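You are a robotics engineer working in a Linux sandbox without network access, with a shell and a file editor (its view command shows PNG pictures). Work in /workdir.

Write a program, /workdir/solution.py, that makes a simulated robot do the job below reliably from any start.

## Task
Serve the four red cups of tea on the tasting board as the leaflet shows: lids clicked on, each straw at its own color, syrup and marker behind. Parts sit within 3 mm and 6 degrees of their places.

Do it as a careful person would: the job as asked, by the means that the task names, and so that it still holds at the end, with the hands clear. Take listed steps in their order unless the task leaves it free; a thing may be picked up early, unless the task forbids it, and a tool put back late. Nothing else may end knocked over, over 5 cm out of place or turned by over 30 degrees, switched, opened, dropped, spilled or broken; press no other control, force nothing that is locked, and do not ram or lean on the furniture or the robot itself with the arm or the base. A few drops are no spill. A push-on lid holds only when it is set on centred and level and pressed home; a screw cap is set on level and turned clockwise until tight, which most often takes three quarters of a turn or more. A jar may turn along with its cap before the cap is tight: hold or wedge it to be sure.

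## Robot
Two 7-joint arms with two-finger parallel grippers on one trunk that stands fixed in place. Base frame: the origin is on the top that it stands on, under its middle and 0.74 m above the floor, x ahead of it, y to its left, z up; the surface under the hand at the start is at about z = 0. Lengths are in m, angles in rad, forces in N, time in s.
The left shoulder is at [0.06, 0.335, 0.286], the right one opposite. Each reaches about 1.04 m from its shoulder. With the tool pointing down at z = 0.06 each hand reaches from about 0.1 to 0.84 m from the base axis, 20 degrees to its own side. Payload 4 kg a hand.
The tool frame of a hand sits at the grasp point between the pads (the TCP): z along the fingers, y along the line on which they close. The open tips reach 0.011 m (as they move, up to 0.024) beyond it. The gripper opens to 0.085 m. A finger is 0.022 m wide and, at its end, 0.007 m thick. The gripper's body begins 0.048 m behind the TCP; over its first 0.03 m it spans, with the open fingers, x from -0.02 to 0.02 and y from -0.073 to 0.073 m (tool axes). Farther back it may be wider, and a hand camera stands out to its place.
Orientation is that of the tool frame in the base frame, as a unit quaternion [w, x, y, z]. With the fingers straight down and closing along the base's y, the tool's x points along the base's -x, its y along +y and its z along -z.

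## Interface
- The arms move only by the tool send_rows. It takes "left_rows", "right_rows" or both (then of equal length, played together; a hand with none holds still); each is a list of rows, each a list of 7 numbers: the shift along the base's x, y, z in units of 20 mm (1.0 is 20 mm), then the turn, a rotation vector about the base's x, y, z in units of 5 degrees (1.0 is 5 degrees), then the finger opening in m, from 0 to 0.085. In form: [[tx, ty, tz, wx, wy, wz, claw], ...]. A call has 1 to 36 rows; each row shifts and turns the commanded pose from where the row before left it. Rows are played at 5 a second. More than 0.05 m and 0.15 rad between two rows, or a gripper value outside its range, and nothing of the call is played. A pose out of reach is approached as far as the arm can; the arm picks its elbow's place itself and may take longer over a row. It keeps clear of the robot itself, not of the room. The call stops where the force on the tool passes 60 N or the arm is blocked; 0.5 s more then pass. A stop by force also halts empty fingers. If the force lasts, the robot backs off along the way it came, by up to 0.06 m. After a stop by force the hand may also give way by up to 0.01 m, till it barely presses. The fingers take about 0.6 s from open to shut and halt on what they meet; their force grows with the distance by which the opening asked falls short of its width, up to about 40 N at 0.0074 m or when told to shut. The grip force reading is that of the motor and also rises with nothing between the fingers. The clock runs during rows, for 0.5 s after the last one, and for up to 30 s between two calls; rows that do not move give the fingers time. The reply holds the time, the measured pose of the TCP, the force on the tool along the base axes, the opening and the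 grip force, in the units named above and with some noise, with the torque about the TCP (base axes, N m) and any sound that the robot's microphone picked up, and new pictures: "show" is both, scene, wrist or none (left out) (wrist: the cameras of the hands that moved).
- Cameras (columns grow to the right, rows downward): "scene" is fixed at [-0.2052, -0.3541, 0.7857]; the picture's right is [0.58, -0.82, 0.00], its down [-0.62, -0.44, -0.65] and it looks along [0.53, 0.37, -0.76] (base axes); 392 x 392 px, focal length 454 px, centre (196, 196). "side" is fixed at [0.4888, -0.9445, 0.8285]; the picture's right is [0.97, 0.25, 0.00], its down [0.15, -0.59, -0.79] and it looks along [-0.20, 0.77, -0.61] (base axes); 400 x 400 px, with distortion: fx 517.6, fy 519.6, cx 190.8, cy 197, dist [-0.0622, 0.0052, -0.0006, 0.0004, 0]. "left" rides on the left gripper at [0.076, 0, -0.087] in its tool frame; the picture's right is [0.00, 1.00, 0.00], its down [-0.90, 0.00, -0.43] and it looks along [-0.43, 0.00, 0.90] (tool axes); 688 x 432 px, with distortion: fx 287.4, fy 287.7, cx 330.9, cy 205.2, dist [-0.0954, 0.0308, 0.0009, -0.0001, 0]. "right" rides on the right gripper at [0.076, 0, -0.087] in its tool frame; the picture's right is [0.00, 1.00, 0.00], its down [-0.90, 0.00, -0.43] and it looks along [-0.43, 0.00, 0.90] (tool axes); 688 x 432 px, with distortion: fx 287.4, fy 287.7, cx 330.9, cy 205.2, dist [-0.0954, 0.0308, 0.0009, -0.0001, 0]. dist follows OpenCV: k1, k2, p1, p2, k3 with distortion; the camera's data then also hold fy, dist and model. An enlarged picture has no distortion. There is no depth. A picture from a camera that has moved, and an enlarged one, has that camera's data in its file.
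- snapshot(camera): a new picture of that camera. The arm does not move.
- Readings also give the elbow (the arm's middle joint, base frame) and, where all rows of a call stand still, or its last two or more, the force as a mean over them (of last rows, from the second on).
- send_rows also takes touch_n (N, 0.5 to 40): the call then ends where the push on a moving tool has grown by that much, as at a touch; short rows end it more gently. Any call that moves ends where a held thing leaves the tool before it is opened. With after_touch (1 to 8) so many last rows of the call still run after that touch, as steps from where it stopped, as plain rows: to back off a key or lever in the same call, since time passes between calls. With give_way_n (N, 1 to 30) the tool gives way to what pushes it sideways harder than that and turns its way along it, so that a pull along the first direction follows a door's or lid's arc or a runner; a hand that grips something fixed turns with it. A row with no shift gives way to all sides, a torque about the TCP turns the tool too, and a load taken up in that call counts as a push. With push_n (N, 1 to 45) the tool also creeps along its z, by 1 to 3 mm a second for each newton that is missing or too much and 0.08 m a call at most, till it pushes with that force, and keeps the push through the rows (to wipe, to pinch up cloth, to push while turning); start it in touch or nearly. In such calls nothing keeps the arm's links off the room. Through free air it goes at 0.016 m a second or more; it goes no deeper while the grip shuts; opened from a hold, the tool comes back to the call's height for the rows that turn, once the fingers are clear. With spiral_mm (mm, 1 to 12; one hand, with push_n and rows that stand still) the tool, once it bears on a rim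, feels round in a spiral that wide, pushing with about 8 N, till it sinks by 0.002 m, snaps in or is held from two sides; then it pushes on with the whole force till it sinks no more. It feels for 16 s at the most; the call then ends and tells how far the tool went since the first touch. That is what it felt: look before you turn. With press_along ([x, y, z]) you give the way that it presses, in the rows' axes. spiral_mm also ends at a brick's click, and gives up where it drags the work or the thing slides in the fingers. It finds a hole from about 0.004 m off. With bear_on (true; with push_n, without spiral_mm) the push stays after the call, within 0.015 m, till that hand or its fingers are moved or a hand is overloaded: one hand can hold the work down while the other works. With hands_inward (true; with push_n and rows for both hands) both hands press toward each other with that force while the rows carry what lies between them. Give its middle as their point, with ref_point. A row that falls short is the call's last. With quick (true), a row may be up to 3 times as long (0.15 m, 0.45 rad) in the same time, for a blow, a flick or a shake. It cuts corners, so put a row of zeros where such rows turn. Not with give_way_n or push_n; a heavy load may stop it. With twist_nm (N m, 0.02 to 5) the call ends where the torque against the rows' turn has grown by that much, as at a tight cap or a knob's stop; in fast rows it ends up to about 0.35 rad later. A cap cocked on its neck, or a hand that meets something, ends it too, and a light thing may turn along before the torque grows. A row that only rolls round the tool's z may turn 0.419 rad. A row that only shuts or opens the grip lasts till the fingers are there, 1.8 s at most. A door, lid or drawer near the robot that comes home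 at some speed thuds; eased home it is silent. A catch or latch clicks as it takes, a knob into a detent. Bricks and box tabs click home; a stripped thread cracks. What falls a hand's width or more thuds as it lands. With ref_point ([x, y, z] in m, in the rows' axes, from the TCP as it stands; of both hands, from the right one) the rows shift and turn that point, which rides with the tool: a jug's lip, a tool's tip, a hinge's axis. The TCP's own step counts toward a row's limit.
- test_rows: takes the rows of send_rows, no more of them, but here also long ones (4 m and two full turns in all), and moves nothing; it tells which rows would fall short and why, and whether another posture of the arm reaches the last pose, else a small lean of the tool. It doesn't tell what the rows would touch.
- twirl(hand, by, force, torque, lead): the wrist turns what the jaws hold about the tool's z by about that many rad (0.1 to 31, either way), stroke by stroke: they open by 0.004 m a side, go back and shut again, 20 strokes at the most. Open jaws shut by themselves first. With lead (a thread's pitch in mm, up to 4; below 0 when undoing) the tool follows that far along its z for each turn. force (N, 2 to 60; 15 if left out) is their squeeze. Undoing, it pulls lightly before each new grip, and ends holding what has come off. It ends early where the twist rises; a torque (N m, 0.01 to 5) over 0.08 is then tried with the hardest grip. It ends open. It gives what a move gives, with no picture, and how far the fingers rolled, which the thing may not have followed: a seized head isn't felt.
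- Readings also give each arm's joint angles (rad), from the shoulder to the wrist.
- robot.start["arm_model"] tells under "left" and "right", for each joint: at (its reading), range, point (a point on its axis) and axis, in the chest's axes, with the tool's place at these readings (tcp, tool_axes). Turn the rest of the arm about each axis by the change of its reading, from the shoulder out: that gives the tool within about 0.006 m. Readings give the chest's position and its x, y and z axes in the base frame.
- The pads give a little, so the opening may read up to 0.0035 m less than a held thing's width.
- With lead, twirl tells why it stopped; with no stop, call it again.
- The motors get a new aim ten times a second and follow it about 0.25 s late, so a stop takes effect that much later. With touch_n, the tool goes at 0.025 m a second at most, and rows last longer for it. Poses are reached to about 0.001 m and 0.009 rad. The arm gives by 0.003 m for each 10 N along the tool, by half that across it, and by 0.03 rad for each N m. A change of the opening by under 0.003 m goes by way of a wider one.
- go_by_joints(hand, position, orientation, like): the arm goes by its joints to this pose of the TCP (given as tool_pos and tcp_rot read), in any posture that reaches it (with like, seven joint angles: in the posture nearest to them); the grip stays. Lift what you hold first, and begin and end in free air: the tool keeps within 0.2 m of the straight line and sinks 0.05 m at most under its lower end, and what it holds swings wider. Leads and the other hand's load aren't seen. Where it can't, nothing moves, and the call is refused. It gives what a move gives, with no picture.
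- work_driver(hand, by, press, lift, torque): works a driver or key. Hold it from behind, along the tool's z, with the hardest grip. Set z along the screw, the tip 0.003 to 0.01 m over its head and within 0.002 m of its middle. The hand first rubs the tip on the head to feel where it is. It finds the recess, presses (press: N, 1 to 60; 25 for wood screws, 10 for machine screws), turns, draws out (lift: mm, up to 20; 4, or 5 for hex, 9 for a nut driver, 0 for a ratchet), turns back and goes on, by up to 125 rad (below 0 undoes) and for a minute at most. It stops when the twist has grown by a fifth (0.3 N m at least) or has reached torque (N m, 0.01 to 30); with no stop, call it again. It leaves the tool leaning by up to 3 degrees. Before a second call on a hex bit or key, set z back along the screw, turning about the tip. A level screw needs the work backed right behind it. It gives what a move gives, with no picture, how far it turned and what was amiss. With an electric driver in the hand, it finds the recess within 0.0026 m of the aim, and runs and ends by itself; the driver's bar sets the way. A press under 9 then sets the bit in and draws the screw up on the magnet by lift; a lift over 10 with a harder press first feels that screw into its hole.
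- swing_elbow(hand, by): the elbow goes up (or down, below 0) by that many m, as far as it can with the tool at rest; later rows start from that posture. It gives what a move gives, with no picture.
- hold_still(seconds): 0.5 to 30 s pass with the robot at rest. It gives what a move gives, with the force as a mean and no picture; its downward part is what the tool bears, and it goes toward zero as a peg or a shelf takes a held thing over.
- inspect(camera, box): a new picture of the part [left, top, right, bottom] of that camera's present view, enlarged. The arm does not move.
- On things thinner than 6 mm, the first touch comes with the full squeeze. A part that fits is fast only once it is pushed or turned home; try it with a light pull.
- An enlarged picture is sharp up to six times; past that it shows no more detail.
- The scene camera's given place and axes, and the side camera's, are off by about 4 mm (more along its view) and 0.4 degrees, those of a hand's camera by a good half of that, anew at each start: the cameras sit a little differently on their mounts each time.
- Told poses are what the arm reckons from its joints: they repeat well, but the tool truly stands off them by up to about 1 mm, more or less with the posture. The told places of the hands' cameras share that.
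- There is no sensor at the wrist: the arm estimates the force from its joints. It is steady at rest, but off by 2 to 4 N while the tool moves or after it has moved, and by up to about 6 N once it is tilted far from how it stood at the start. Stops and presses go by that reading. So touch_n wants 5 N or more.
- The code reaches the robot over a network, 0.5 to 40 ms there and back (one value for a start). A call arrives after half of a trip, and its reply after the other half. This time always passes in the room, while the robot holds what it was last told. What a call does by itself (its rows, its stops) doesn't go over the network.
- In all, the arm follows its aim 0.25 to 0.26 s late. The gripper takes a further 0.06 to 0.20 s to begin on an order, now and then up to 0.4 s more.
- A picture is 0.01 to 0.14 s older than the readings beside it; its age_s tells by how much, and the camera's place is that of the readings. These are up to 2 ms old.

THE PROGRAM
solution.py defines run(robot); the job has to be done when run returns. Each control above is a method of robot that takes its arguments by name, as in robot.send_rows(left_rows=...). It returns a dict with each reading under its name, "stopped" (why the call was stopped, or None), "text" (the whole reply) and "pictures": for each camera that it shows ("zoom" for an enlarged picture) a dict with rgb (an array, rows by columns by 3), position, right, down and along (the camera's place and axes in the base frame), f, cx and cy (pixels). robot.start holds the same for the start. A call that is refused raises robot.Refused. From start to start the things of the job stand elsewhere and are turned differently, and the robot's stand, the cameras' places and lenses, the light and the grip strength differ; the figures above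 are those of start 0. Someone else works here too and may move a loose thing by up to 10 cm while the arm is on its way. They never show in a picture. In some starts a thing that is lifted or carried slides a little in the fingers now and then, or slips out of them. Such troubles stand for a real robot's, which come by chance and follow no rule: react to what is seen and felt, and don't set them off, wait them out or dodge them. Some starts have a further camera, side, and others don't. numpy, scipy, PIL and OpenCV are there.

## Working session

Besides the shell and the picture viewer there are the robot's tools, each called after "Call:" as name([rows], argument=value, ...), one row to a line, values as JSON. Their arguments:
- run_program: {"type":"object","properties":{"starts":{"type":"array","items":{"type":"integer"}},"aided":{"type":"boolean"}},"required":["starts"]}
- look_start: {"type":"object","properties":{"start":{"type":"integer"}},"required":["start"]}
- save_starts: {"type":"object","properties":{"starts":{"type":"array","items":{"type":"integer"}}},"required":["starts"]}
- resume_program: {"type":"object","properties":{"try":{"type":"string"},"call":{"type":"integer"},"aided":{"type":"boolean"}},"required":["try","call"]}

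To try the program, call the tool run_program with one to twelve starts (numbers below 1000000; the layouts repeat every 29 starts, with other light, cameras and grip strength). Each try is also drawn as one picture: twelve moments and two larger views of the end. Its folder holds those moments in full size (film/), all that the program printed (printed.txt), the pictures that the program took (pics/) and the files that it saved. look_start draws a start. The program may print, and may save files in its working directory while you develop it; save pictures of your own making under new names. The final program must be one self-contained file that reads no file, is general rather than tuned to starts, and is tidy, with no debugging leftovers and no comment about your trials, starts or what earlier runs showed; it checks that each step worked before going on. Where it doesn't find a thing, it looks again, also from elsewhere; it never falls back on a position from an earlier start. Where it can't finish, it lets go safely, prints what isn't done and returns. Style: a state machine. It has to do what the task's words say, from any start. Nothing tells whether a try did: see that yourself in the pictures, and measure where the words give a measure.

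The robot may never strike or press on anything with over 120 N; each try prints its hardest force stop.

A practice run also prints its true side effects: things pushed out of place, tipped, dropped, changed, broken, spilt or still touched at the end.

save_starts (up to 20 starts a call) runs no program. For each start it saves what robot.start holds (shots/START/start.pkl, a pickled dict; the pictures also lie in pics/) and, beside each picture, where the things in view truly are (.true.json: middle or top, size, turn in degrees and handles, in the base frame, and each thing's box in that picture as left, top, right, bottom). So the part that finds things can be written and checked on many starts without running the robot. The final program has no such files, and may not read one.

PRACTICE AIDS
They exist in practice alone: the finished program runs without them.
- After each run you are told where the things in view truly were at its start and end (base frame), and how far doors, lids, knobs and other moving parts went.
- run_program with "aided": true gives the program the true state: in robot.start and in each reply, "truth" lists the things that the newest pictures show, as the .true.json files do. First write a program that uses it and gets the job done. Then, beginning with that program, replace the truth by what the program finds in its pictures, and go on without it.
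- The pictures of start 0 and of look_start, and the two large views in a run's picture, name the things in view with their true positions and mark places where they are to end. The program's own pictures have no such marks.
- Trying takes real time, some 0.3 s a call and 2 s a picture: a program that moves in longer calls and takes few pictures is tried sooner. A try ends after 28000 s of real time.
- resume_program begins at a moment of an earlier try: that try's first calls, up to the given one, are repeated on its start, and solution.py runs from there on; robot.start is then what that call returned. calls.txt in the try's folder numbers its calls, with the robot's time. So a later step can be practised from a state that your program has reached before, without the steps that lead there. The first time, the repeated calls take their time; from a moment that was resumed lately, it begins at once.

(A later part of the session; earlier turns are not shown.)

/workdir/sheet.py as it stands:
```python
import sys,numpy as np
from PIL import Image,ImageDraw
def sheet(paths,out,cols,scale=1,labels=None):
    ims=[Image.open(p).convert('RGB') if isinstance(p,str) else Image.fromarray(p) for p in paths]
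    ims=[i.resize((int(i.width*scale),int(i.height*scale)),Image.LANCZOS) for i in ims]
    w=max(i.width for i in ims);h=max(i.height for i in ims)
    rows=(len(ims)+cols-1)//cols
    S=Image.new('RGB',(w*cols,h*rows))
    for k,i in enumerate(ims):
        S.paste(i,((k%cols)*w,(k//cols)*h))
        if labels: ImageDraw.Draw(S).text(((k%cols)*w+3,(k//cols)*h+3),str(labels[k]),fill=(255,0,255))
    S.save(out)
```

```bash
cd /workdir && cat src/a_geometry.py src/f_arm.py
```

```text
"""Serve a round of tea: cups, lids, straws, syrup and marker go onto the tasting board.

The hand cameras survey the table and are calibrated on the board's rings.  Each part is then
fetched and fitted by the state machine at the end of this file, which looks before every
grasp and insertion and checks the result afterwards.  Lengths are in m, angles in rad.
"""
import collections
import enum
import functools
import itertools
import math
from dataclasses import dataclass, field, replace
from typing import Callable, NamedTuple

import cv2
import numpy as np
from scipy import ndimage, spatial
from scipy.spatial.transform import Rotation

# ---------------------------------------------------------------------------------------------
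# Poses and the shape of the robot
# ---------------------------------------------------------------------------------------------

UP = np.array([0.0, 0.0, 1.0])
FINGERS_DOWN = np.diag([-1.0, 1.0, -1.0])
UPPER_ARM, FOREARM, WRIST_TO_TCP = 0.4208, 0.3143, 0.3095
LINK_RADIUS = 0.05
ARM_STIFFNESS = 3300
FULLY_OPEN = 0.085
PAD_HALF_WIDTH = 0.011
CAMERA_AT = np.array([0.076, 0.0, -0.087])


def unit(vector):
    return vector / np.linalg.norm(vector, axis=-1, keepdims=True)


def level(angle):
    """The horizontal unit vector at this bearing."""
    return np.array([math.cos(angle), math.sin(angle), 0.0])


def bearing(vector):
    return math.atan2(vector[1], vector[0])


def apart(a, b):
    """Horizontal distance of two points."""
    return math.hypot(a[0] - b[0], a[1] - b[1])


def at_height(point, z):
    return np.array([point[0], point[1], z])


def turned(rotation_vector):
    return Rotation.from_rotvec(rotation_vector).as_matrix()


def turn_between(axes_from, axes_to):
    return Rotation.from_matrix(axes_to @ axes_from.T).as_rotvec()


class Frame(NamedTuple):
    """Any pose of the TCP."""
    pos: np.ndarray
    axes: np.ndarray


@dataclass(frozen=True, eq=False)
class Pose:
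    """A TCP pose that closes level.  The camera looks toward yaw; pitch leans the wrist there."""
    pos: np.ndarray
    yaw: float
    pitch: float

    def axes(self):
        cy, sy = math.cos(self.yaw), math.sin(self.yaw)
        cp, sp = math.cos(self.pitch), math.sin(self.pitch)
        return np.array([[cy * cp, -sy, cy * sp],
                         [sy * cp, cy, sy * sp],
                         [-sp, 0.0, cp]]) @ FINGERS_DOWN

    @classmethod
    def nearest(cls, pos, axes):
        yaw = bearing(axes[:, 1]) - math.pi / 2
        return cls(pos, yaw, math.atan2(-axes[:, 2] @ level(yaw), -axes[2, 2]))

    def moved(self, shift):
        return replace(self, pos=self.pos + shift)

    def lifted_to(self, z):
        return replace(self, pos=at_height(self.pos, max(z, self.pos[2])))

    def carry(self, points):
        """Tool coordinates to base coordinates."""
        return self.pos + points @ self.axes.T


def tip_reach(opening):
    """How far the fingertips stand beyond the TCP; they swing on a 57 mm link."""
    return 0.05715 * math.sqrt(1 - (opening / 0.1143 - 0.0924) ** 2) - 0.0326


def fingertips(opening):
    """The front corners of the pads, in tool coordinates."""
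    return np.array([(x, y, tip_reach(opening)) for x in (-PAD_HALF_WIDTH, PAD_HALF_WIDTH)
                     for y in (-opening / 2, opening / 2)])


def finger_boxes(opening):
    """Corner pairs, in tool coordinates, of boxes round the fingers and their links."""
    tip, half = tip_reach(opening), opening / 2
    boxes = []
    for width, thickness, back, front in ((PAD_HALF_WIDTH, 0.0075, 0.007, 0.0),
                                          (PAD_HALF_WIDTH, 0.014, 0.040, 0.007),
                                          (0.019, 0.014, 0.062, 0.039),
                                          (0.017, 0.034, 0.062, 0.043)):
        boxes.append(((-width, half, tip - back), (width, half + thickness, tip - front)))
        boxes.append(((-width, -half - thickness, tip - back), (width, -half, tip - front)))
    knuckle = 0.066 + 0.1 * opening
    boxes.append(((-0.02, -knuckle, -0.1), (0.02, knuckle, min(tip - 0.062, -0.046))))
    return np.array(boxes)


@functools.lru_cache(maxsize=None)
def hand_points(opening):
    """Points on the outside of the whole hand, with its cameras, in tool coordinates."""
    body = np.array([((-0.034, -0.034, -0.26), (0.034, 0.034, -0.1)),
                     ((-0.058, -0.018, -0.124), (-0.03, 0.018, -0.084)),
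                     ((0.06, -0.018, -0.118), (0.1, 0.018, -0.084)),
                     ((0.034, -0.046, -0.176), (0.082, 0.046, -0.135))])
    points = []
    for low, high in np.concatenate([finger_boxes(opening), body]):
        spacing = 0.007 if high[2] > -0.09 else 0.014
        ticks = [np.linspace(a, b, math.ceil((b - a) / spacing) + 1) for a, b in zip(low, high)]
        grid = np.stack(np.meshgrid(*ticks), -1).reshape(-1, 3)
        points.append(grid[(np.isclose(grid, low) | np.isclose(grid, high)).any(1)])
    return np.concatenate(points)


@dataclass(frozen=True)
class Grip:
    """A way to pinch a part."""
    opening: float          # to go round it
    width: float            # as read when it is held
    squeeze: float          # as asked for to hold it
    pitches: tuple          # of the hand
    heights: tuple          # where along its axis the fingertips may go
    depths: tuple = (0.0,)  # and how far beyond that point

    @property
    def tight(self):
        return replace(self, opening=(self.opening + self.width) / 2)

    def points(self):
        """The open hand, and where its fingertips will be when they have closed."""
        return np.concatenate([hand_points(self.opening), fingertips(self.width)])


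class Fingers(NamedTuple):
    """The fingers of a hand, as something that blocks a view."""
    pos: np.ndarray
    axes: np.ndarray
    opening: float

    def hides(self, points, eye):
        rays, eye = (points - eye) @ self.axes, (eye - self.pos) @ self.axes
        crossings = (finger_boxes(self.opening) - eye) / rays[:, None, None]
        return (crossings.min(2).max(-1) < np.minimum(crossings.max(2).min(-1), 1)).any(1)


class Rod(NamedTuple):
    """A part of the robot, as a line grown by a radius."""
    start: np.ndarray
    end: np.ndarray
    radius: float

    def distance(self, points):
        offsets, span = points - self.start, self.end - self.start
        along = np.clip(offsets @ span / (span @ span), 0, 1)
        return np.linalg.norm(offsets - along[..., None] * span, axis=-1) - self.radius

    def hides(self, points, eye):
        return (self.distance(np.linspace(points, eye, 16)) < 0).any(0)


TRUNK = (Rod(np.zeros(3), np.array([0.0, 0.0, 0.07]), 0.053),
         Rod(np.array([-0.08, 0.0, 0.11]), np.array([0.062, 0.0, 0.11]), 0.033),
         Rod(np.array([-0.01, 0.0, 0.12]), np.array([-0.18, 0.0, 0.85]), 0.025))


@dataclass
class Block:
    """An obstacle that stands on the table: a rectangle in plan, grown by a radius."""
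    centre: np.ndarray
    top: float
    radius: float = 0.0
    half_size: tuple = (0.0, 0.0)
    yaw: float = 0.0

    def distance(self, points):
        c, s = math.cos(self.yaw), math.sin(self.yaw)
        dx, dy = points[:, 0] - self.centre[0], points[:, 1] - self.centre[1]
        beside = np.hypot(np.maximum(np.abs(c * dx + s * dy) - self.half_size[0], 0),
                          np.maximum(np.abs(c * dy - s * dx) - self.half_size[1], 0))
        return np.hypot(np.maximum(beside - self.radius, 0),
                        np.maximum(points[:, 2] - self.top, 0))

    def contains(self, point):
        return self.distance(point[None])[0] == 0

    def hides(self, points, eye):
        """Which of the points lie behind the block or down in one of its holes."""
        share = (self.top - 0.002 - points[:, 2:]) / (eye[2] - points[:, 2:])
        within = [self.distance(points + part * share * (eye - points)) == 0
                  for part in (0.0, 0.5, 1.0)]
        return (share[:, 0] > 0) & np.any(within, axis=0)

    def could_touch(self, point, reach):
        return apart(point, self.centre) < reach + self.radius + math.hypot(*self.half_size)


TABLE = Block(np.zeros(3), 0.0, 2.0)


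# ---------------------------------------------------------------------------------------------
# Moving an arm
# ---------------------------------------------------------------------------------------------

class Setback(Exception):
    """A step did not go as planned; the state machine decides how to go on."""


class Arm:
    """One arm with its readings, its moves and its camera."""

    def __init__(self, robot, side):
        self.robot, self.side = robot, side
        self.sign = 1 if side == "left" else -1
        start = robot.start
        self.shoulder = np.add(start["chest position"], start["arm_model"][side]["point"][1])
        self.rest = self.plain_pose(at_height(self.shoulder + 0.39 * level(0.76 * self.sign), 0.36))
        self.heard_click = False
        self.read(start)
        self.opening = FULLY_OPEN
        self.mount = Lens.of(start["pictures"][side]).carried(-self.pos @ self.axes, self.axes.T)
        self.camera_fix, self.colour_gains, self.glare = np.zeros(6), None, 0.0

    def read(self, reply):
        w, x, y, z = reply[f"{self.side}_tcp_rot"]
        self.pos = np.array(reply[f"{self.side}_tool_pos"])
        self.axes = Rotation.from_quat([x, y, z, w]).as_matrix()
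        self.force = np.array(reply[f"{self.side}_contact_force"])
        self.width, self.grip_force = reply[f"{self.side}_width"], reply[f"{self.side}_grip_force"]
        self.joints = reply[f"{self.side}_joint angles"]
        self.stopped, self.report = reply["stopped"], reply["text"]
        self.heard_click |= "snap" in self.report

    @property
    def pose(self):
        return Pose.nearest(self.pos, self.axes)

    @property
    def fingers(self):
        return Fingers(self.pos, self.axes, self.width)

    @property
    def askew(self):
        """Whether the hand is turned on its side, so that only the joints can lead it home."""
        return self.axes[2, 2] > -0.65 or abs(self.axes[2, 1]) > 0.05 or abs(self.joints[4]) > 2.0

    @property
    def wound_up(self):
        """Whether two shoulder joints have turned against each other, as an upright arm allows."""
        return abs(self.joints[2]) > 1.3

    def plain_pose(self, point, twist=0.8):
        """Fingers down at this point, with the camera looking outward by the twist."""
        return Pose(point, bearing(point - self.shoulder) + twist * self.sign, 0.0)

    def posture(self, pose):
        """Elbow and wrist for this pose with the elbow up, and the strain (inf: out of reach)."""
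        pointing = pose.axes[:, 2]
        wrist = pose.pos - WRIST_TO_TCP * pointing
        span = np.linalg.norm(wrist - self.shoulder)
        out = (wrist - self.shoulder) / span
        along = min((UPPER_ARM ** 2 - FOREARM ** 2 + span ** 2) / (2 * span), UPPER_ARM)
        elbow = (self.shoulder + along * out
                 + math.sqrt(UPPER_ARM ** 2 - along ** 2) * unit(UP - out[2] * out))
        hinge = np.cross(unit(wrist - elbow), pointing)
        bend = math.atan2(np.linalg.norm(hinge), unit(wrist - elbow) @ pointing)
        roll = -self.sign * math.atan2(*(hinge @ pose.axes[:, :2])) % math.tau
        if not (0.258 < span < 0.715 and apart(wrist, self.shoulder) > 0.17 and 0.3 < bend < 1.85
                and 0.25 < roll < math.tau - 0.5 and abs(bearing(out)) < 2.3
                and out[0] * hinge[1] > out[1] * hinge[0]):
            return elbow, wrist, math.inf
        forward = (elbow - self.shoulder) @ level(bearing(out))
        strain = (max(0.29 - span, span - 0.66, 0) / 0.04 + max(0.5 - bend, 0) / 0.2
                  + max(0.45 - roll, 0) / 0.3 + max(roll - 3.6, 0) / 3
                  + max(0.08 - forward, 0) / 0.2)
        return elbow, wrist, strain

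    def twist(self, pose, near):
        """The yaw against the bearing from the shoulder, counted from the wrist's end stop."""
        twist = self.sign * (pose.yaw - bearing(pose.pos - self.shoulder))
        return near + math.remainder(twist - near, math.tau)

    def sweep(self, start, goal):
        """A function of 0..1 that goes round the shoulder and never across the wrist's stop."""
        ends = np.array([[bearing(p.pos - self.shoulder), apart(p.pos, self.shoulder), p.pos[2],
                          self.twist(p, near), p.pitch]
                         for p, near in ((start, math.pi - self.joints[6]), (goal, math.pi))])
        half_angle = min(abs(ends[1, 0] - ends[0, 0]) / 2, 1.0)

        def at(t):
            angle, radius, z, twist, pitch = ends[0] + t * (ends[1] - ends[0])
            chord = radius * math.cos(half_angle) / math.cos(half_angle * (2 * t - 1))
            radius = max(chord, min(radius, 0.27 + 0.4 * z))
            pos = at_height(self.shoulder + radius * level(angle), z)
            return Pose(pos, angle + self.sign * twist, pitch)
        return at

    @staticmethod
    def line(start, goal):
        """A function of 0..1 that shifts straight and turns the short way."""
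        swing = math.remainder(goal.yaw - start.yaw, math.tau)
        return lambda t: Pose(start.pos + t * (goal.pos - start.pos), start.yaw + t * swing,
                              start.pitch + t * (goal.pitch - start.pitch))

    @staticmethod
    def steps(leg, pace):
        """Poses along a leg, easing in and out; pace 1 is close to the longest rows allowed."""
        probes = [leg(t) for t in np.linspace(0, 1, 21)]
        longest = 20 * max(max(np.linalg.norm(b.pos - a.pos) / 0.044,
                               np.linalg.norm(turn_between(a.axes, b.axes)) / 0.13)
                           for a, b in zip(probes, probes[1:]))
        if longest < 0.002:
            return []
        count = math.ceil(longest / pace) + 1
        speeds = np.minimum(np.minimum(np.arange(1, count + 1), np.arange(count, 0, -1)), 2)
        return [leg(t) for t in np.cumsum(speeds) / speeds.sum()]

    def twists_through(self, poses):
        places = [(self.pos, self.axes), *((pose.pos, pose.axes) for pose in poses)]
        return [np.r_[b[0] - a[0], turn_between(a[1], b[1])] for a, b in zip(places, places[1:])]

    def rows(self, twists):
        units = np.repeat([0.02, math.radians(5)], 3)
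        return {f"{self.side}_rows": [[*(twist / units).tolist(), float(self.opening)]
                                      for twist in twists]}

    def send(self, twists, **options):
        """Play rows.  False if the robot stopped early or fell short."""
        self.read(self.robot.send_rows(**self.rows(twists), **options))
        return not self.stopped and "out of reach" not in self.report

    def send_freely(self, twists):
        if not self.send(twists):
            raise Setback(f"the {self.side} arm stopped: {self.stopped or 'out of reach'}")

    def go(self, legs, pace=1.0):
        """Move through free air along the legs and come to rest."""
        poses = [pose for leg in legs for pose in self.steps(leg, pace)] + [legs[-1](1.0)]
        twists = self.twists_through(poses)
        for batch in np.array_split(twists, math.ceil(len(twists) / 36)):
            self.send_freely(batch)
        if np.linalg.norm(self.force) > 20:
            self.shift(0.04 * unit(self.force))
            raise Setback(f"the {self.side} arm brushed against something")

    def go_by_joints(self, goal, like):
        """False if the robot knows no way there; then nothing has moved."""
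        x, y, z, w = Rotation.from_matrix(goal.axes).as_quat().tolist()
        try:
            self.read(self.robot.go_by_joints(hand=self.side, position=goal.pos.tolist(),
                                              orientation=[w, x, y, z], like=like))
        except self.robot.Refused:
            return False
        if self.stopped:
            raise Setback(f"the {self.side} arm stopped: {self.stopped}")
        return True

    def unwind(self, point):
        """Go by the joints, from high above the table, into the plainest posture at this point."""
        swing = -self.sign * bearing(point - self.shoulder)
        for height in self.rest.pos[2] + np.arange(0.0, 0.2, 0.05):
            if height > self.pos[2] + 0.01:
                self.send(self.straight((height - self.pos[2]) * UP, 0.03))
            for twist in (0.8, 2.4, 4.0, 5.2):
                if self.go_by_joints(self.plain_pose(point, twist),
                                     like=[swing, 0.3, 0.0, 1.4, 0.0, 1.4, math.pi - twist]):
                    return
        raise Setback(f"the {self.side} arm can't unwind")

    def would_pass(self, legs):
        """Ask the robot whether its own body and joints let it through."""
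        poses = []
        for leg in legs:
            steps = self.steps(leg, 1.0)
            poses += steps[::-max(math.ceil(len(steps) * len(legs) / 36), 2)][::-1]
        try:
            return not poses or "fall short" not in self.robot.test_rows(
                **self.rows(self.twists_through(poses)))["text"]
        except self.robot.Refused:
            return False

    @staticmethod
    def straight(vector, step, turn=np.zeros(3)):
        count = math.ceil(max(np.linalg.norm(vector) / step, np.linalg.norm(turn) / 0.05))
        count = min(max(count, 1), 35)
        return [np.r_[vector, turn] / count] * count + [np.zeros(6)]

    def shift(self, vector, step=0.015):
        self.send_freely(self.straight(vector, step))

    def feel(self, vector, step=0.005, force=6):
        """Shift till something is touched.  True if it was."""
        if self.send(self.straight(vector, step), touch_n=force):
            return False
        if "as much as was asked" not in self.report:
            raise Setback(f"the {self.side} arm stopped: {self.stopped or 'out of reach'}")
        return True

    def drag(self, vector):
        """Shift while bearing down on what lies under the fingertips."""
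        self.send(self.straight(vector, 0.005), push_n=8)

    def feel_for_hole(self):
        """Slide what is held round on the rim that it has met, till it sinks."""
        self.send([np.zeros(6)] * 3, push_n=8, spiral_mm=3)

    def ease_off(self):
        """Take the spring out of a downward push."""
        if self.force[2] > 3:
            self.shift((self.force[2] - 2) / ARM_STIFFNESS * UP)

    def press_till_click(self):
        """Press on a lid briskly, so that it doesn't creep through the grip.  True if it clicks."""
        if self.grip_force < 24 and self.opening > 0.004:
            self.grip(self.opening - 0.004)
        self.send(self.straight(-0.012 * UP, 0.02))
        if not self.heard_click and self.force[2] < 20:
            self.send(self.straight(-0.005 * UP, 0.02))
        self.ease_off()
        return self.heard_click

    def settle(self, goal, point=np.zeros(3), tolerance=0.0004):
        """Close in on the goal at a point of the tool; the joints stick, so small steps are cut."""
        for attempt in range(5):
            turn = turn_between(self.axes, goal.axes)
            error = goal.pos - self.pos + (goal.axes - self.axes) @ point
            if np.linalg.norm(turn) > 0.006 and attempt < 2:
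                self.send_freely(self.straight(goal.pos - self.pos, 0.015, turn))
            elif np.linalg.norm(error * (1, 1, 0.4)) > tolerance:
                self.shift(error * (0.6 if np.linalg.norm(error) < 0.002 else 1.0))
            else:
                break

    def grip(self, opening):
        self.opening = opening
        self.send([np.zeros(6)])

    def look(self, body=None, margin=0.008):
        """A picture from the hand camera; with a body, enlarged round it."""
        if body is None:
            picture = self.robot.snapshot(camera=self.side)["pictures"][self.side]
        else:
            lens = self.mount.carried(self.pos, self.axes).corrected(self.camera_fix)
            points = body.carry(body.outline(lens.origin)[:, 0])
            pads = margin * np.concatenate([lens.axes.T[:2], -lens.axes.T[:2]])
            box = lens.box_round((points[:, None] + pads).reshape(-1, 3))
            picture = self.robot.inspect(camera=self.side, box=box)["pictures"]["zoom"]
        view = View(picture, self)
        if self.colour_gains is None:
            self.colour_gains, self.glare = view.grey_gains(), view.washed_out.mean()
        return view
```

```bash
cd /workdir && python3 -c "
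from sheet import sheet
sheet(['runs/077_start163/pics/%d_zoom.png'%n for n in (261,299,302,305,308)]+['runs/077_start163/pics/286_left.png'],'a.png',3,0.65)
"; sed -n 1,60p t36.py | cut -c1-220; sed -n 1,40p off.py | cut -c1-200; cat t37.py | cut -c1-220 | head -40
```

```text
from scn import *
import sys,time
def load(run,k=0):
    sc,pl=scene_of(run); D=Dump(run); n=D.d['noplan'][k]; K={k.name:k for k in LEAFLET_ORDER}
    sc.board=Body(BOARD,*n['board']); sc.parts=[Part(K[k],Body(K[k].shape,f,a),l) for k,l,f,a in n['parts']]
    for s,i in zip(sc.seats,n['seated']): s.part=None if i is None else sc.parts[i]
    return sc,pl,sc.parts[n['part']]
if __name__=='__main__':
    sc,pl,p=load('052_start99'); print(p.kind.name,mm(p.body.foot),p.body.lean, mm(sc.board.foot))
    obs=sc.obstacles(p)
    for r in (0.0,0.02,0.03):
      for a in YAWS[::2]:
        best=min((pl.site_cost(arm,Pose(p.body.foot+r*level(a)+(0.009+tip_reach(0))*UP,y,pitch),SHUT,obs),arm.side,round(y,2),pitch) for arm in pl.arms for y in YAWS for pitch in (0,0.3,0.52,-0.3,-0.55))
        if best[0]<math.inf: print(r,round(a,2),best)
        if r==0: break
import pickle, numpy as np, cv2, types
import sol
from sol import *
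from sheet import sheet
def fake(fix=None,gains=None):
    return types.SimpleNamespace(camera_fix=np.zeros(6) if fix is None else fix, colour_gains=np.ones(3) if gains is None else gains)
def mkview(pic,arm,pos,axes,width):
    arm.pos,arm.axes,arm.width=np.array(pos),axes,width; arm.fingers=Fingers(arm.pos,axes,width)
    return View(pic,arm)
def old(run,name,arm,side='left'):
    d=pickle.load(open(f'runs/{run}/{name}.pkl','rb')); r=d[2]; w,x,y,z=r[side+'_tcp_rot']
    return mkview(d[0],arm,r[side+'_tool_pos'],Rotation.from_quat([x,y,z,w]).as_matrix(),r[side+'_width']),d[1]
def draw(view,bodies,blockers=(),up=1,crop=None,mask=True):
    im=view.rgb.copy()
    if mask: im[...,1]=np.where(view.clear>0,im[...,1],im[...,1]*0.7+50)
    im=cv2.resize(im.astype(np.uint8),None,fx=up,fy=up,interpolation=cv2.INTER_CUBIC)
    allp=[]
    for b in bodies:
        e=Edges(b,view,blockers)
        for p in e.pixels: cv2.circle(im,tuple(np.round(((p+0.5)*up-0.5)*16).astype(int).tolist()),14,(255,0,255),-1,cv2.LINE_AA,4)
        allp.append(view.lens.project(b.at(b.shape.height/2)))
    if crop:
        c=(np.mean(allp,0)*up).astype(int); im=cv2.getRectSubPix(im,(crop,crop),(float(c[0]),float(c[1])))
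    return im
def mm(v): return np.round(np.asarray(v)*1000,2)
SH={'cup':CUP,'pcup':PINCHED_CUP,'lid':LID,'straw':STRAW,'bottle':BOTTLE,'marker':MARKER,'board':BOARD,'ring':RING,'big':BIG_HOLE,'small':SMALL_HOLE}
class Dump:
    def __init__(s,run):
        s.d=pickle.load(open(f'runs/{run}/dump.pkl','rb')); s.arms={k:fake(s.d['fix'][k],s.d['gains'][k]) for k in s.d['fix']}
        s.fits=s.d['fits']
    def view(s,n):
        x=s.d['views'][n]; p=dict(x['pic'],rgb=cv2.imdecode(x['png'],1))
        v=mkview(p,s.arms[x['side']],x['pos'],x['axes'],x['width']); v.truth=x['truth']; v.state=x['state']; v.n=n; v.side=x['side']; return v
    def bodies(s,n): return [Body(SH[f[1]],f[3],f[4]) for f in s.fits if n in f[2]]
from t36 import *
import glob
for run in ['054_start122','045_start72','048_start0','048_start16','048_start19','048_start2','048_start24','048_start8','049_start0','049_start16','049_start24','049_start8','050_start10','050_start16','050_start24','0
    try: sc,pl,p=load(run)
    except Exception as e: print(run,'?',repr(e)[:50]); continue
    t=time.time(); n=pl.next_nudge([p])
    b=p.body
    print(run,p.kind.name,mm(b.middle).round(),round(math.degrees(bearing(b.axes[:,2]))),n and (round(n.cost,1),n.arm.side,mm(n.pose.pos).round(),mm(n.shift).round(),'along',round(1000*(n.pose.pos-b.middle)@unit(n.shift)
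```

View /workdir/a.png

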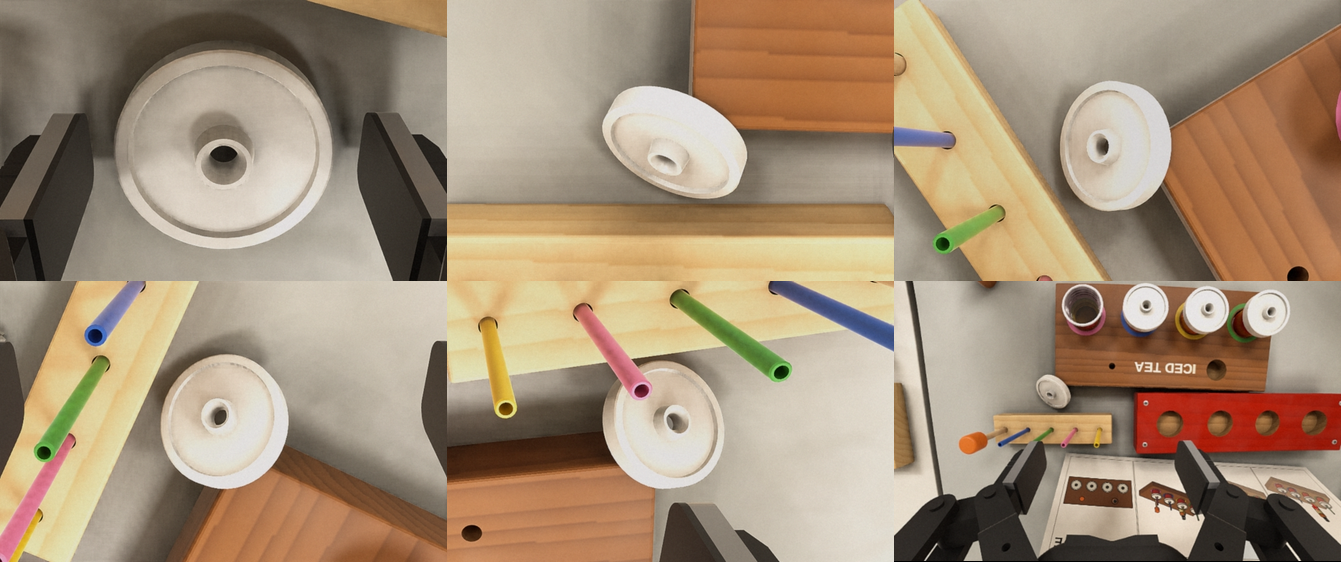

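```bash
cd /workdir && ./build.sh src/z_debug.py && cat scn.py | cut -c1-240 | head -30; cat sm.sh; cat src/y_drop.py | cut -c1-220; cat src/w_slot.py | cut -c1-200
```

```text
# scenes for offline planning tests
from off import *
import os
class Rob:
    Refused=RuntimeError
    def __init__(s,n): s.start=pickle.load(open(f'shots/{n}/start.pkl','rb'))
def scene_of(run):
    f=f'runs/{run}/scene.pkl'
    D=Dump(run)
    if not os.path.exists(f):
        vs=[D.view(n) for n in range(len(D.d['views'])) if D.d['views'][n]['state']=='survey']
        sc=Scene(); sc.track_board(vs[-3:]); sc.take_stock(vs)
        pickle.dump(dict(board=(sc.board.foot,sc.board.axes),stands=[vars(b) for b in sc.stands],parts=[(p.kind.name,p.label,p.body.foot,p.body.axes) for p in sc.parts],
          clutter=sc.clutter.tree.data,seats=[s.label for s in sc.seats if s.kind is STRAWS]),open(f,'wb'))
    d=pickle.load(open(f,'rb')); sc=Scene(); K={k.name:k for k in LEAFLET_ORDER}
    sc.board=Body(BOARD,*d['board']); sc.stands=[Block(**b) for b in d['stands']]
    sc.parts=[Part(K[k],Body(K[k].shape,f,a),l) for k,l,f,a in d['parts']]
    r=sc.stands[0]; sc.leaflets=Leaflets(r.centre+0.045*level(r.yaw),level(r.yaw))
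    sc.clutter=Clutter.__new__(Clutter); sc.clutter.tree=spatial.cKDTree(d['clutter'])
    hole=lambda sh,sp: Body(sh,np.array([*sp,0.0]))
    sc.seats=[Seat('bottle',SYRUP,hole=hole(BIG_HOLE,BIG_HOLE_SPOT)),Seat('marker',MARKERS,hole=hole(SMALL_HOLE,SMALL_HOLE_SPOT))]
    for i,(sp,c) in enumerate(zip(RING_SPOTS,d['seats'])):
        cup=Seat('cup',CUPS,i,hole=hole(RING,sp)); lid=Seat('lid',LIDS,below=cup); sc.seats+=[cup,lid,Seat('straw',STRAWS,c,below=lid)]
    rob=Rob(0); arms=[Arm(rob,'right'),Arm(rob,'left')]
    for a in arms: a.pos,a.axes=a.rest.pos,a.rest.axes
    return sc,Planner(sc,arms)
def fill(sc,kind,count=4):
    for seat in [s for s in sc.seats if s.kind is kind and not s.part][:count]:
        p=[p for p in sc.free_parts(kind) if p.label==seat.label][0]
        p.body=Body(kind.shape,sc.target(seat).foot+kind.home*UP); seat.part=p
#!/bin/bash
# sm.sh RUN : the recovery story of a run
grep -E "NOPLAN|DROP|SET_DOWN|sight|OFFER|TAKE|NUDGE|!!|REFUSED|Traceback|Error|APPROACH.*lean (0\.[1-9]|[1-9])|leant|limit" runs/$1/log.txt | grep -v "not done\|sight 0.2\|held thing left" | tr -d ',' | sed -E 's/  */ /g; s/; the commanded pose.*//; s/stopped in row [0-9]+ \([a-z]+ hand\)://' | cut -c1-${2:-150}


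# ---- practice only: let go of parts in mid-carry and record how they land ----
_rng = np.random.default_rng(int(time.time() * 1000) % 2 ** 31)
_get = _Robot.__getattr__
def _ga(s, name):
    call = _get(s, name)
    if name != 'send_rows': return call
    def g(**k):
        job = _G['job']
        if _G['state'] in ('carry',) and job.hold and _G.get('want') and _G['want'](job):
            key = job.arm.side + '_rows'; rows = k[key]; i = int(_rng.integers(min(3, len(rows) - 1), len(rows)))
            claw = rows[0][6]; kind = job.plan.part.kind
            rows = [list(r) for r in rows[:i + 3]]
            for r in rows[i:]: r[6] = min(job.plan.grip.width + 0.006, 0.085)
            call(**{key: rows})
            rep = dict(call(**{key: [[0, 0, 0, 0, 0, 0, claw]]}))
            rep['stopped'] = 'the held thing left the tool'; _G['drops'] = _G.get('drops', 0) + 1
            _G['dropped'] = _G.get('dropped', []) + [job.plan.part]
            L('   DROP', kind.name, i, len(k[key]))
            return rep
        return call(**k)
    return g
_Robot.__getattr__ = _ga

# ---- practice only: lay straws and sticks along the walls of the board and the rack ----
_rng = np.random.default_rng(int(time.time() * 1000) % 2 ** 31)
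_carry = Job.carry
def _c(self):
    part, arm, sc = self.plan.part, self.arm, self.scene
    if part.kind not in (STRAWS, MARKERS) or part in _G.setdefault('dropped', []) or len(_G['dropped']) > 0 and part.kind is STRAWS: return _carry(self)
    _G['dropped'].append(part)
    for _ in range(60):
        b, side = [(sc.stands[0], -1), (sc.board_block, 1), (sc.board_block, -1)][_rng.choice(3, p=(0.5, 0.3, 0.2))]
        r = part.kind.shape.radius
        spot = at_height(b.centre + side * (b.half_size[0] + r + 0.0015) * level(b.yaw) + _rng.uniform(-0.08, 0.08) * level(b.yaw + math.pi / 2), 0.004)
        yaw = b.yaw + _rng.choice((-1, 1)) * math.pi / 2
        pose = Pose(np.zeros(3), yaw, slant(self.hold) + 0.25); pose = pose.moved(spot - pose.carry(self.hold.foot))
        if self.planner.site_cost(arm, pose, self.plan.grip, sc.obstacles(part)) < 12 and self.follow_route([self.raised_clear(pose)]):
            arm.feel(pose.pos - arm.pos); L('   DROP', part.kind.name, _mm(spot))
            arm.grip(self.plan.grip.opening); self.robot.hold_still(seconds=1); arm.shift(0.05 * UP); arm.width = 0.0
            raise Setback('laid down')
    return _carry(self)
Job.carry = _c
MOST_SETBACKS = 16
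```

Call:
run_program(starts=[163])

```text
start 163: the program ran to its end; ended at 609 s after 408 calls; force stops 0; side effects: none; picture: runs/078_start163/film.png
truly, at the start (base frame, m): tasting board middle [0.264, -0.014, 0.016], turned -92.0 degrees; sample cup middle [0.385, 0.218, 0.049], turned -90.0 degrees; reusable straw middle [0.395, -0.18, 0.055], turned -90.0 degrees; sample cup middle [0.385, 0.143, 0.049], turned -90.0 degrees; reusable straw middle [0.395, -0.108, 0.055], turned -90.0 degrees; sample cup middle [0.385, 0.068, 0.049], turned -90.0 degrees; reusable straw middle [0.395, -0.216, 0.055], turned -90.0 degrees; sample cup middle [0.385, -0.007, 0.049], turned -90.0 degrees; reusable straw middle [0.395, -0.144, 0.055], turned -90.0 degrees; syrup bottle middle [0.163, -0.28, 0.038], turned -69.0 degrees; order marker middle [0.395, -0.252, 0.057], turned -90.0 degrees; cup lid middle [0.12, -0.166, 0.007], turned -119.0 degrees; cup lid middle [0.151, 0.194, 0.007], turned -88.0 degrees; cup lid middle [0.329, -0.233, 0.007], turned -81.0 degrees; cup lid middle [0.299, 0.237, 0.007], turned -71.0 degrees; leaflet middle [0.551, 0.037, 0.133], turned -94.0 degrees
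truly, at the end (base frame, m): tasting board middle [0.264, -0.014, 0.016], turned -92.0 degrees; sample cup middle [0.242, 0.1, 0.043], turned -57.0 degrees; reusable straw middle [0.242, 0.101, 0.071], turned 0.0 degrees; sample cup middle [0.24, 0.024, 0.043], turned -151.0 degrees; reusable straw middle [0.24, 0.024, 0.071], turned -90.0 degrees; sample cup middle [0.238, -0.05, 0.043], turned -91.0 degrees; reusable straw middle [0.238, -0.05, 0.071], turned 0.0 degrees; sample cup middle [0.235, -0.127, 0.043], turned -29.0 degrees; reusable straw middle [0.235, -0.127, 0.071], turned 15.0 degrees; syrup bottle middle [0.309, 0.061, 0.052], turned -83.0 degrees; order marker middle [0.304, -0.09, 0.06], turned 90.0 degrees; cup lid middle [0.238, -0.05, 0.068], turned -61.0 degrees; cup lid middle [0.24, 0.024, 0.068], turned 152.0 degrees; cup lid middle [0.235, -0.127, 0.068], turned 144.0 degrees; cup lid middle [0.242, 0.1, 0.068], turned -175.0 degrees; bearing bridge middle [0.235, 0.525, 0.112], turned -90.0 degrees
searches 0
calls 408 views 97 clock 609.0 cpu 67 setbacks 0
```

Call:
save_starts(starts=[163])

```text
shots/163: start.pkl, pics/000_scene.true.json, pics/000_right.true.json, pics/000_left.true.json, pics/000_side.true.json
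```

```bash
cd /workdir && cat ed.py e2.py | head -30; grep -n "def surface" -A14 src/c_outlines.py; for f in $(grep -l NOPLAN runs/*/log.txt); do echo $f $(grep NOPLAN $f | head -1 | cut -c8-90); done | grep -v straw
```

```text
def sub(path, old, new):
    path='/workdir/src/'+path
    s=open(path).read(); assert s.count(old)==1, (path, old[:70], s.count(old)); open(path,'w').write(s.replace(old,new))
def between(path, a, b, new):
    path='/workdir/src/'+path
    s=open(path).read(); assert s.count(a)==1, (path,a,s.count(a)); i=s.index(a); j=s.index(b,i+len(a)) if b else len(s)
    open(path,'w').write(s[:i]+new+s[j:])
from ed import *
sub('f_arm.py', '''        self.width = reply[f"{self.side}_width"]
''', '''        self.width, self.grip_force = reply[f"{self.side}_width"], reply[f"{self.side}_grip_force"]
''')
sub('f_arm.py', '''    def press_till_click(self):
        """Press down a little harder each time.  True once a lid has clicked and bears the push."""
        for _ in range(13):
            if self.force[2] > (12 if self.heard_click else 26):
                return self.heard_click
            self.send(self.straight(-0.001 * UP, 0.001))
        return False
''', '''    def press_till_click(self):
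        """Press on a lid briskly, so that it doesn't creep through the grip.  True if it clicks."""
        if self.grip_force < 24 and self.opening > 0.004:
            self.grip(self.opening - 0.004)
        self.send(self.straight(-0.012 * UP, 0.02))
        if not self.heard_click and self.force[2] < 20:
            self.send(self.straight(-0.005 * UP, 0.02))
        self.ease_off()
        return self.heard_click
''')
sub('k_job.py', 'OPENING_ON_LID = 0.038\n', '')
sub('k_job.py', '''gets their tips on its rim."""''', '''gets their tips on its middle."""''')
94:    def surface(self):
95-        """Points on the solid."""
96-        heights = np.linspace(0, self.shape.height, math.ceil(self.shape.height / 0.012) + 1)
97-        radii = self.shape.radius_at(heights)
98-        spokes = np.array([level(angle) for angle in np.arange(12) * math.tau / 12])
99-        return self.carry((radii[:, None, None] * spokes + heights[:, None, None] * UP)
100-                          .reshape(-1, 3))
101-
102-    def contains(self, point):
103-        x, y, z = (point - self.foot) @ self.axes
104-        return math.hypot(x, y) < self.shape.radius_at(z)
105-
106-    def hides(self, points, eye):
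107-        """Which of the points the solid hides from the eye."""
108-        points, eye = (points - self.foot) @ self.axes, (eye - self.foot) @ self.axes
runs/035_start28/log.txt NOPLAN lid [243.7, 3.6, 57.9] lean 59
runs/050_start16/log.txt NOPLAN marker [327.8, 119.9, 8.0] lean 85
runs/052_start99/log.txt NOPLAN lid [-85.2, 55.4, 15.6] lean 137
```

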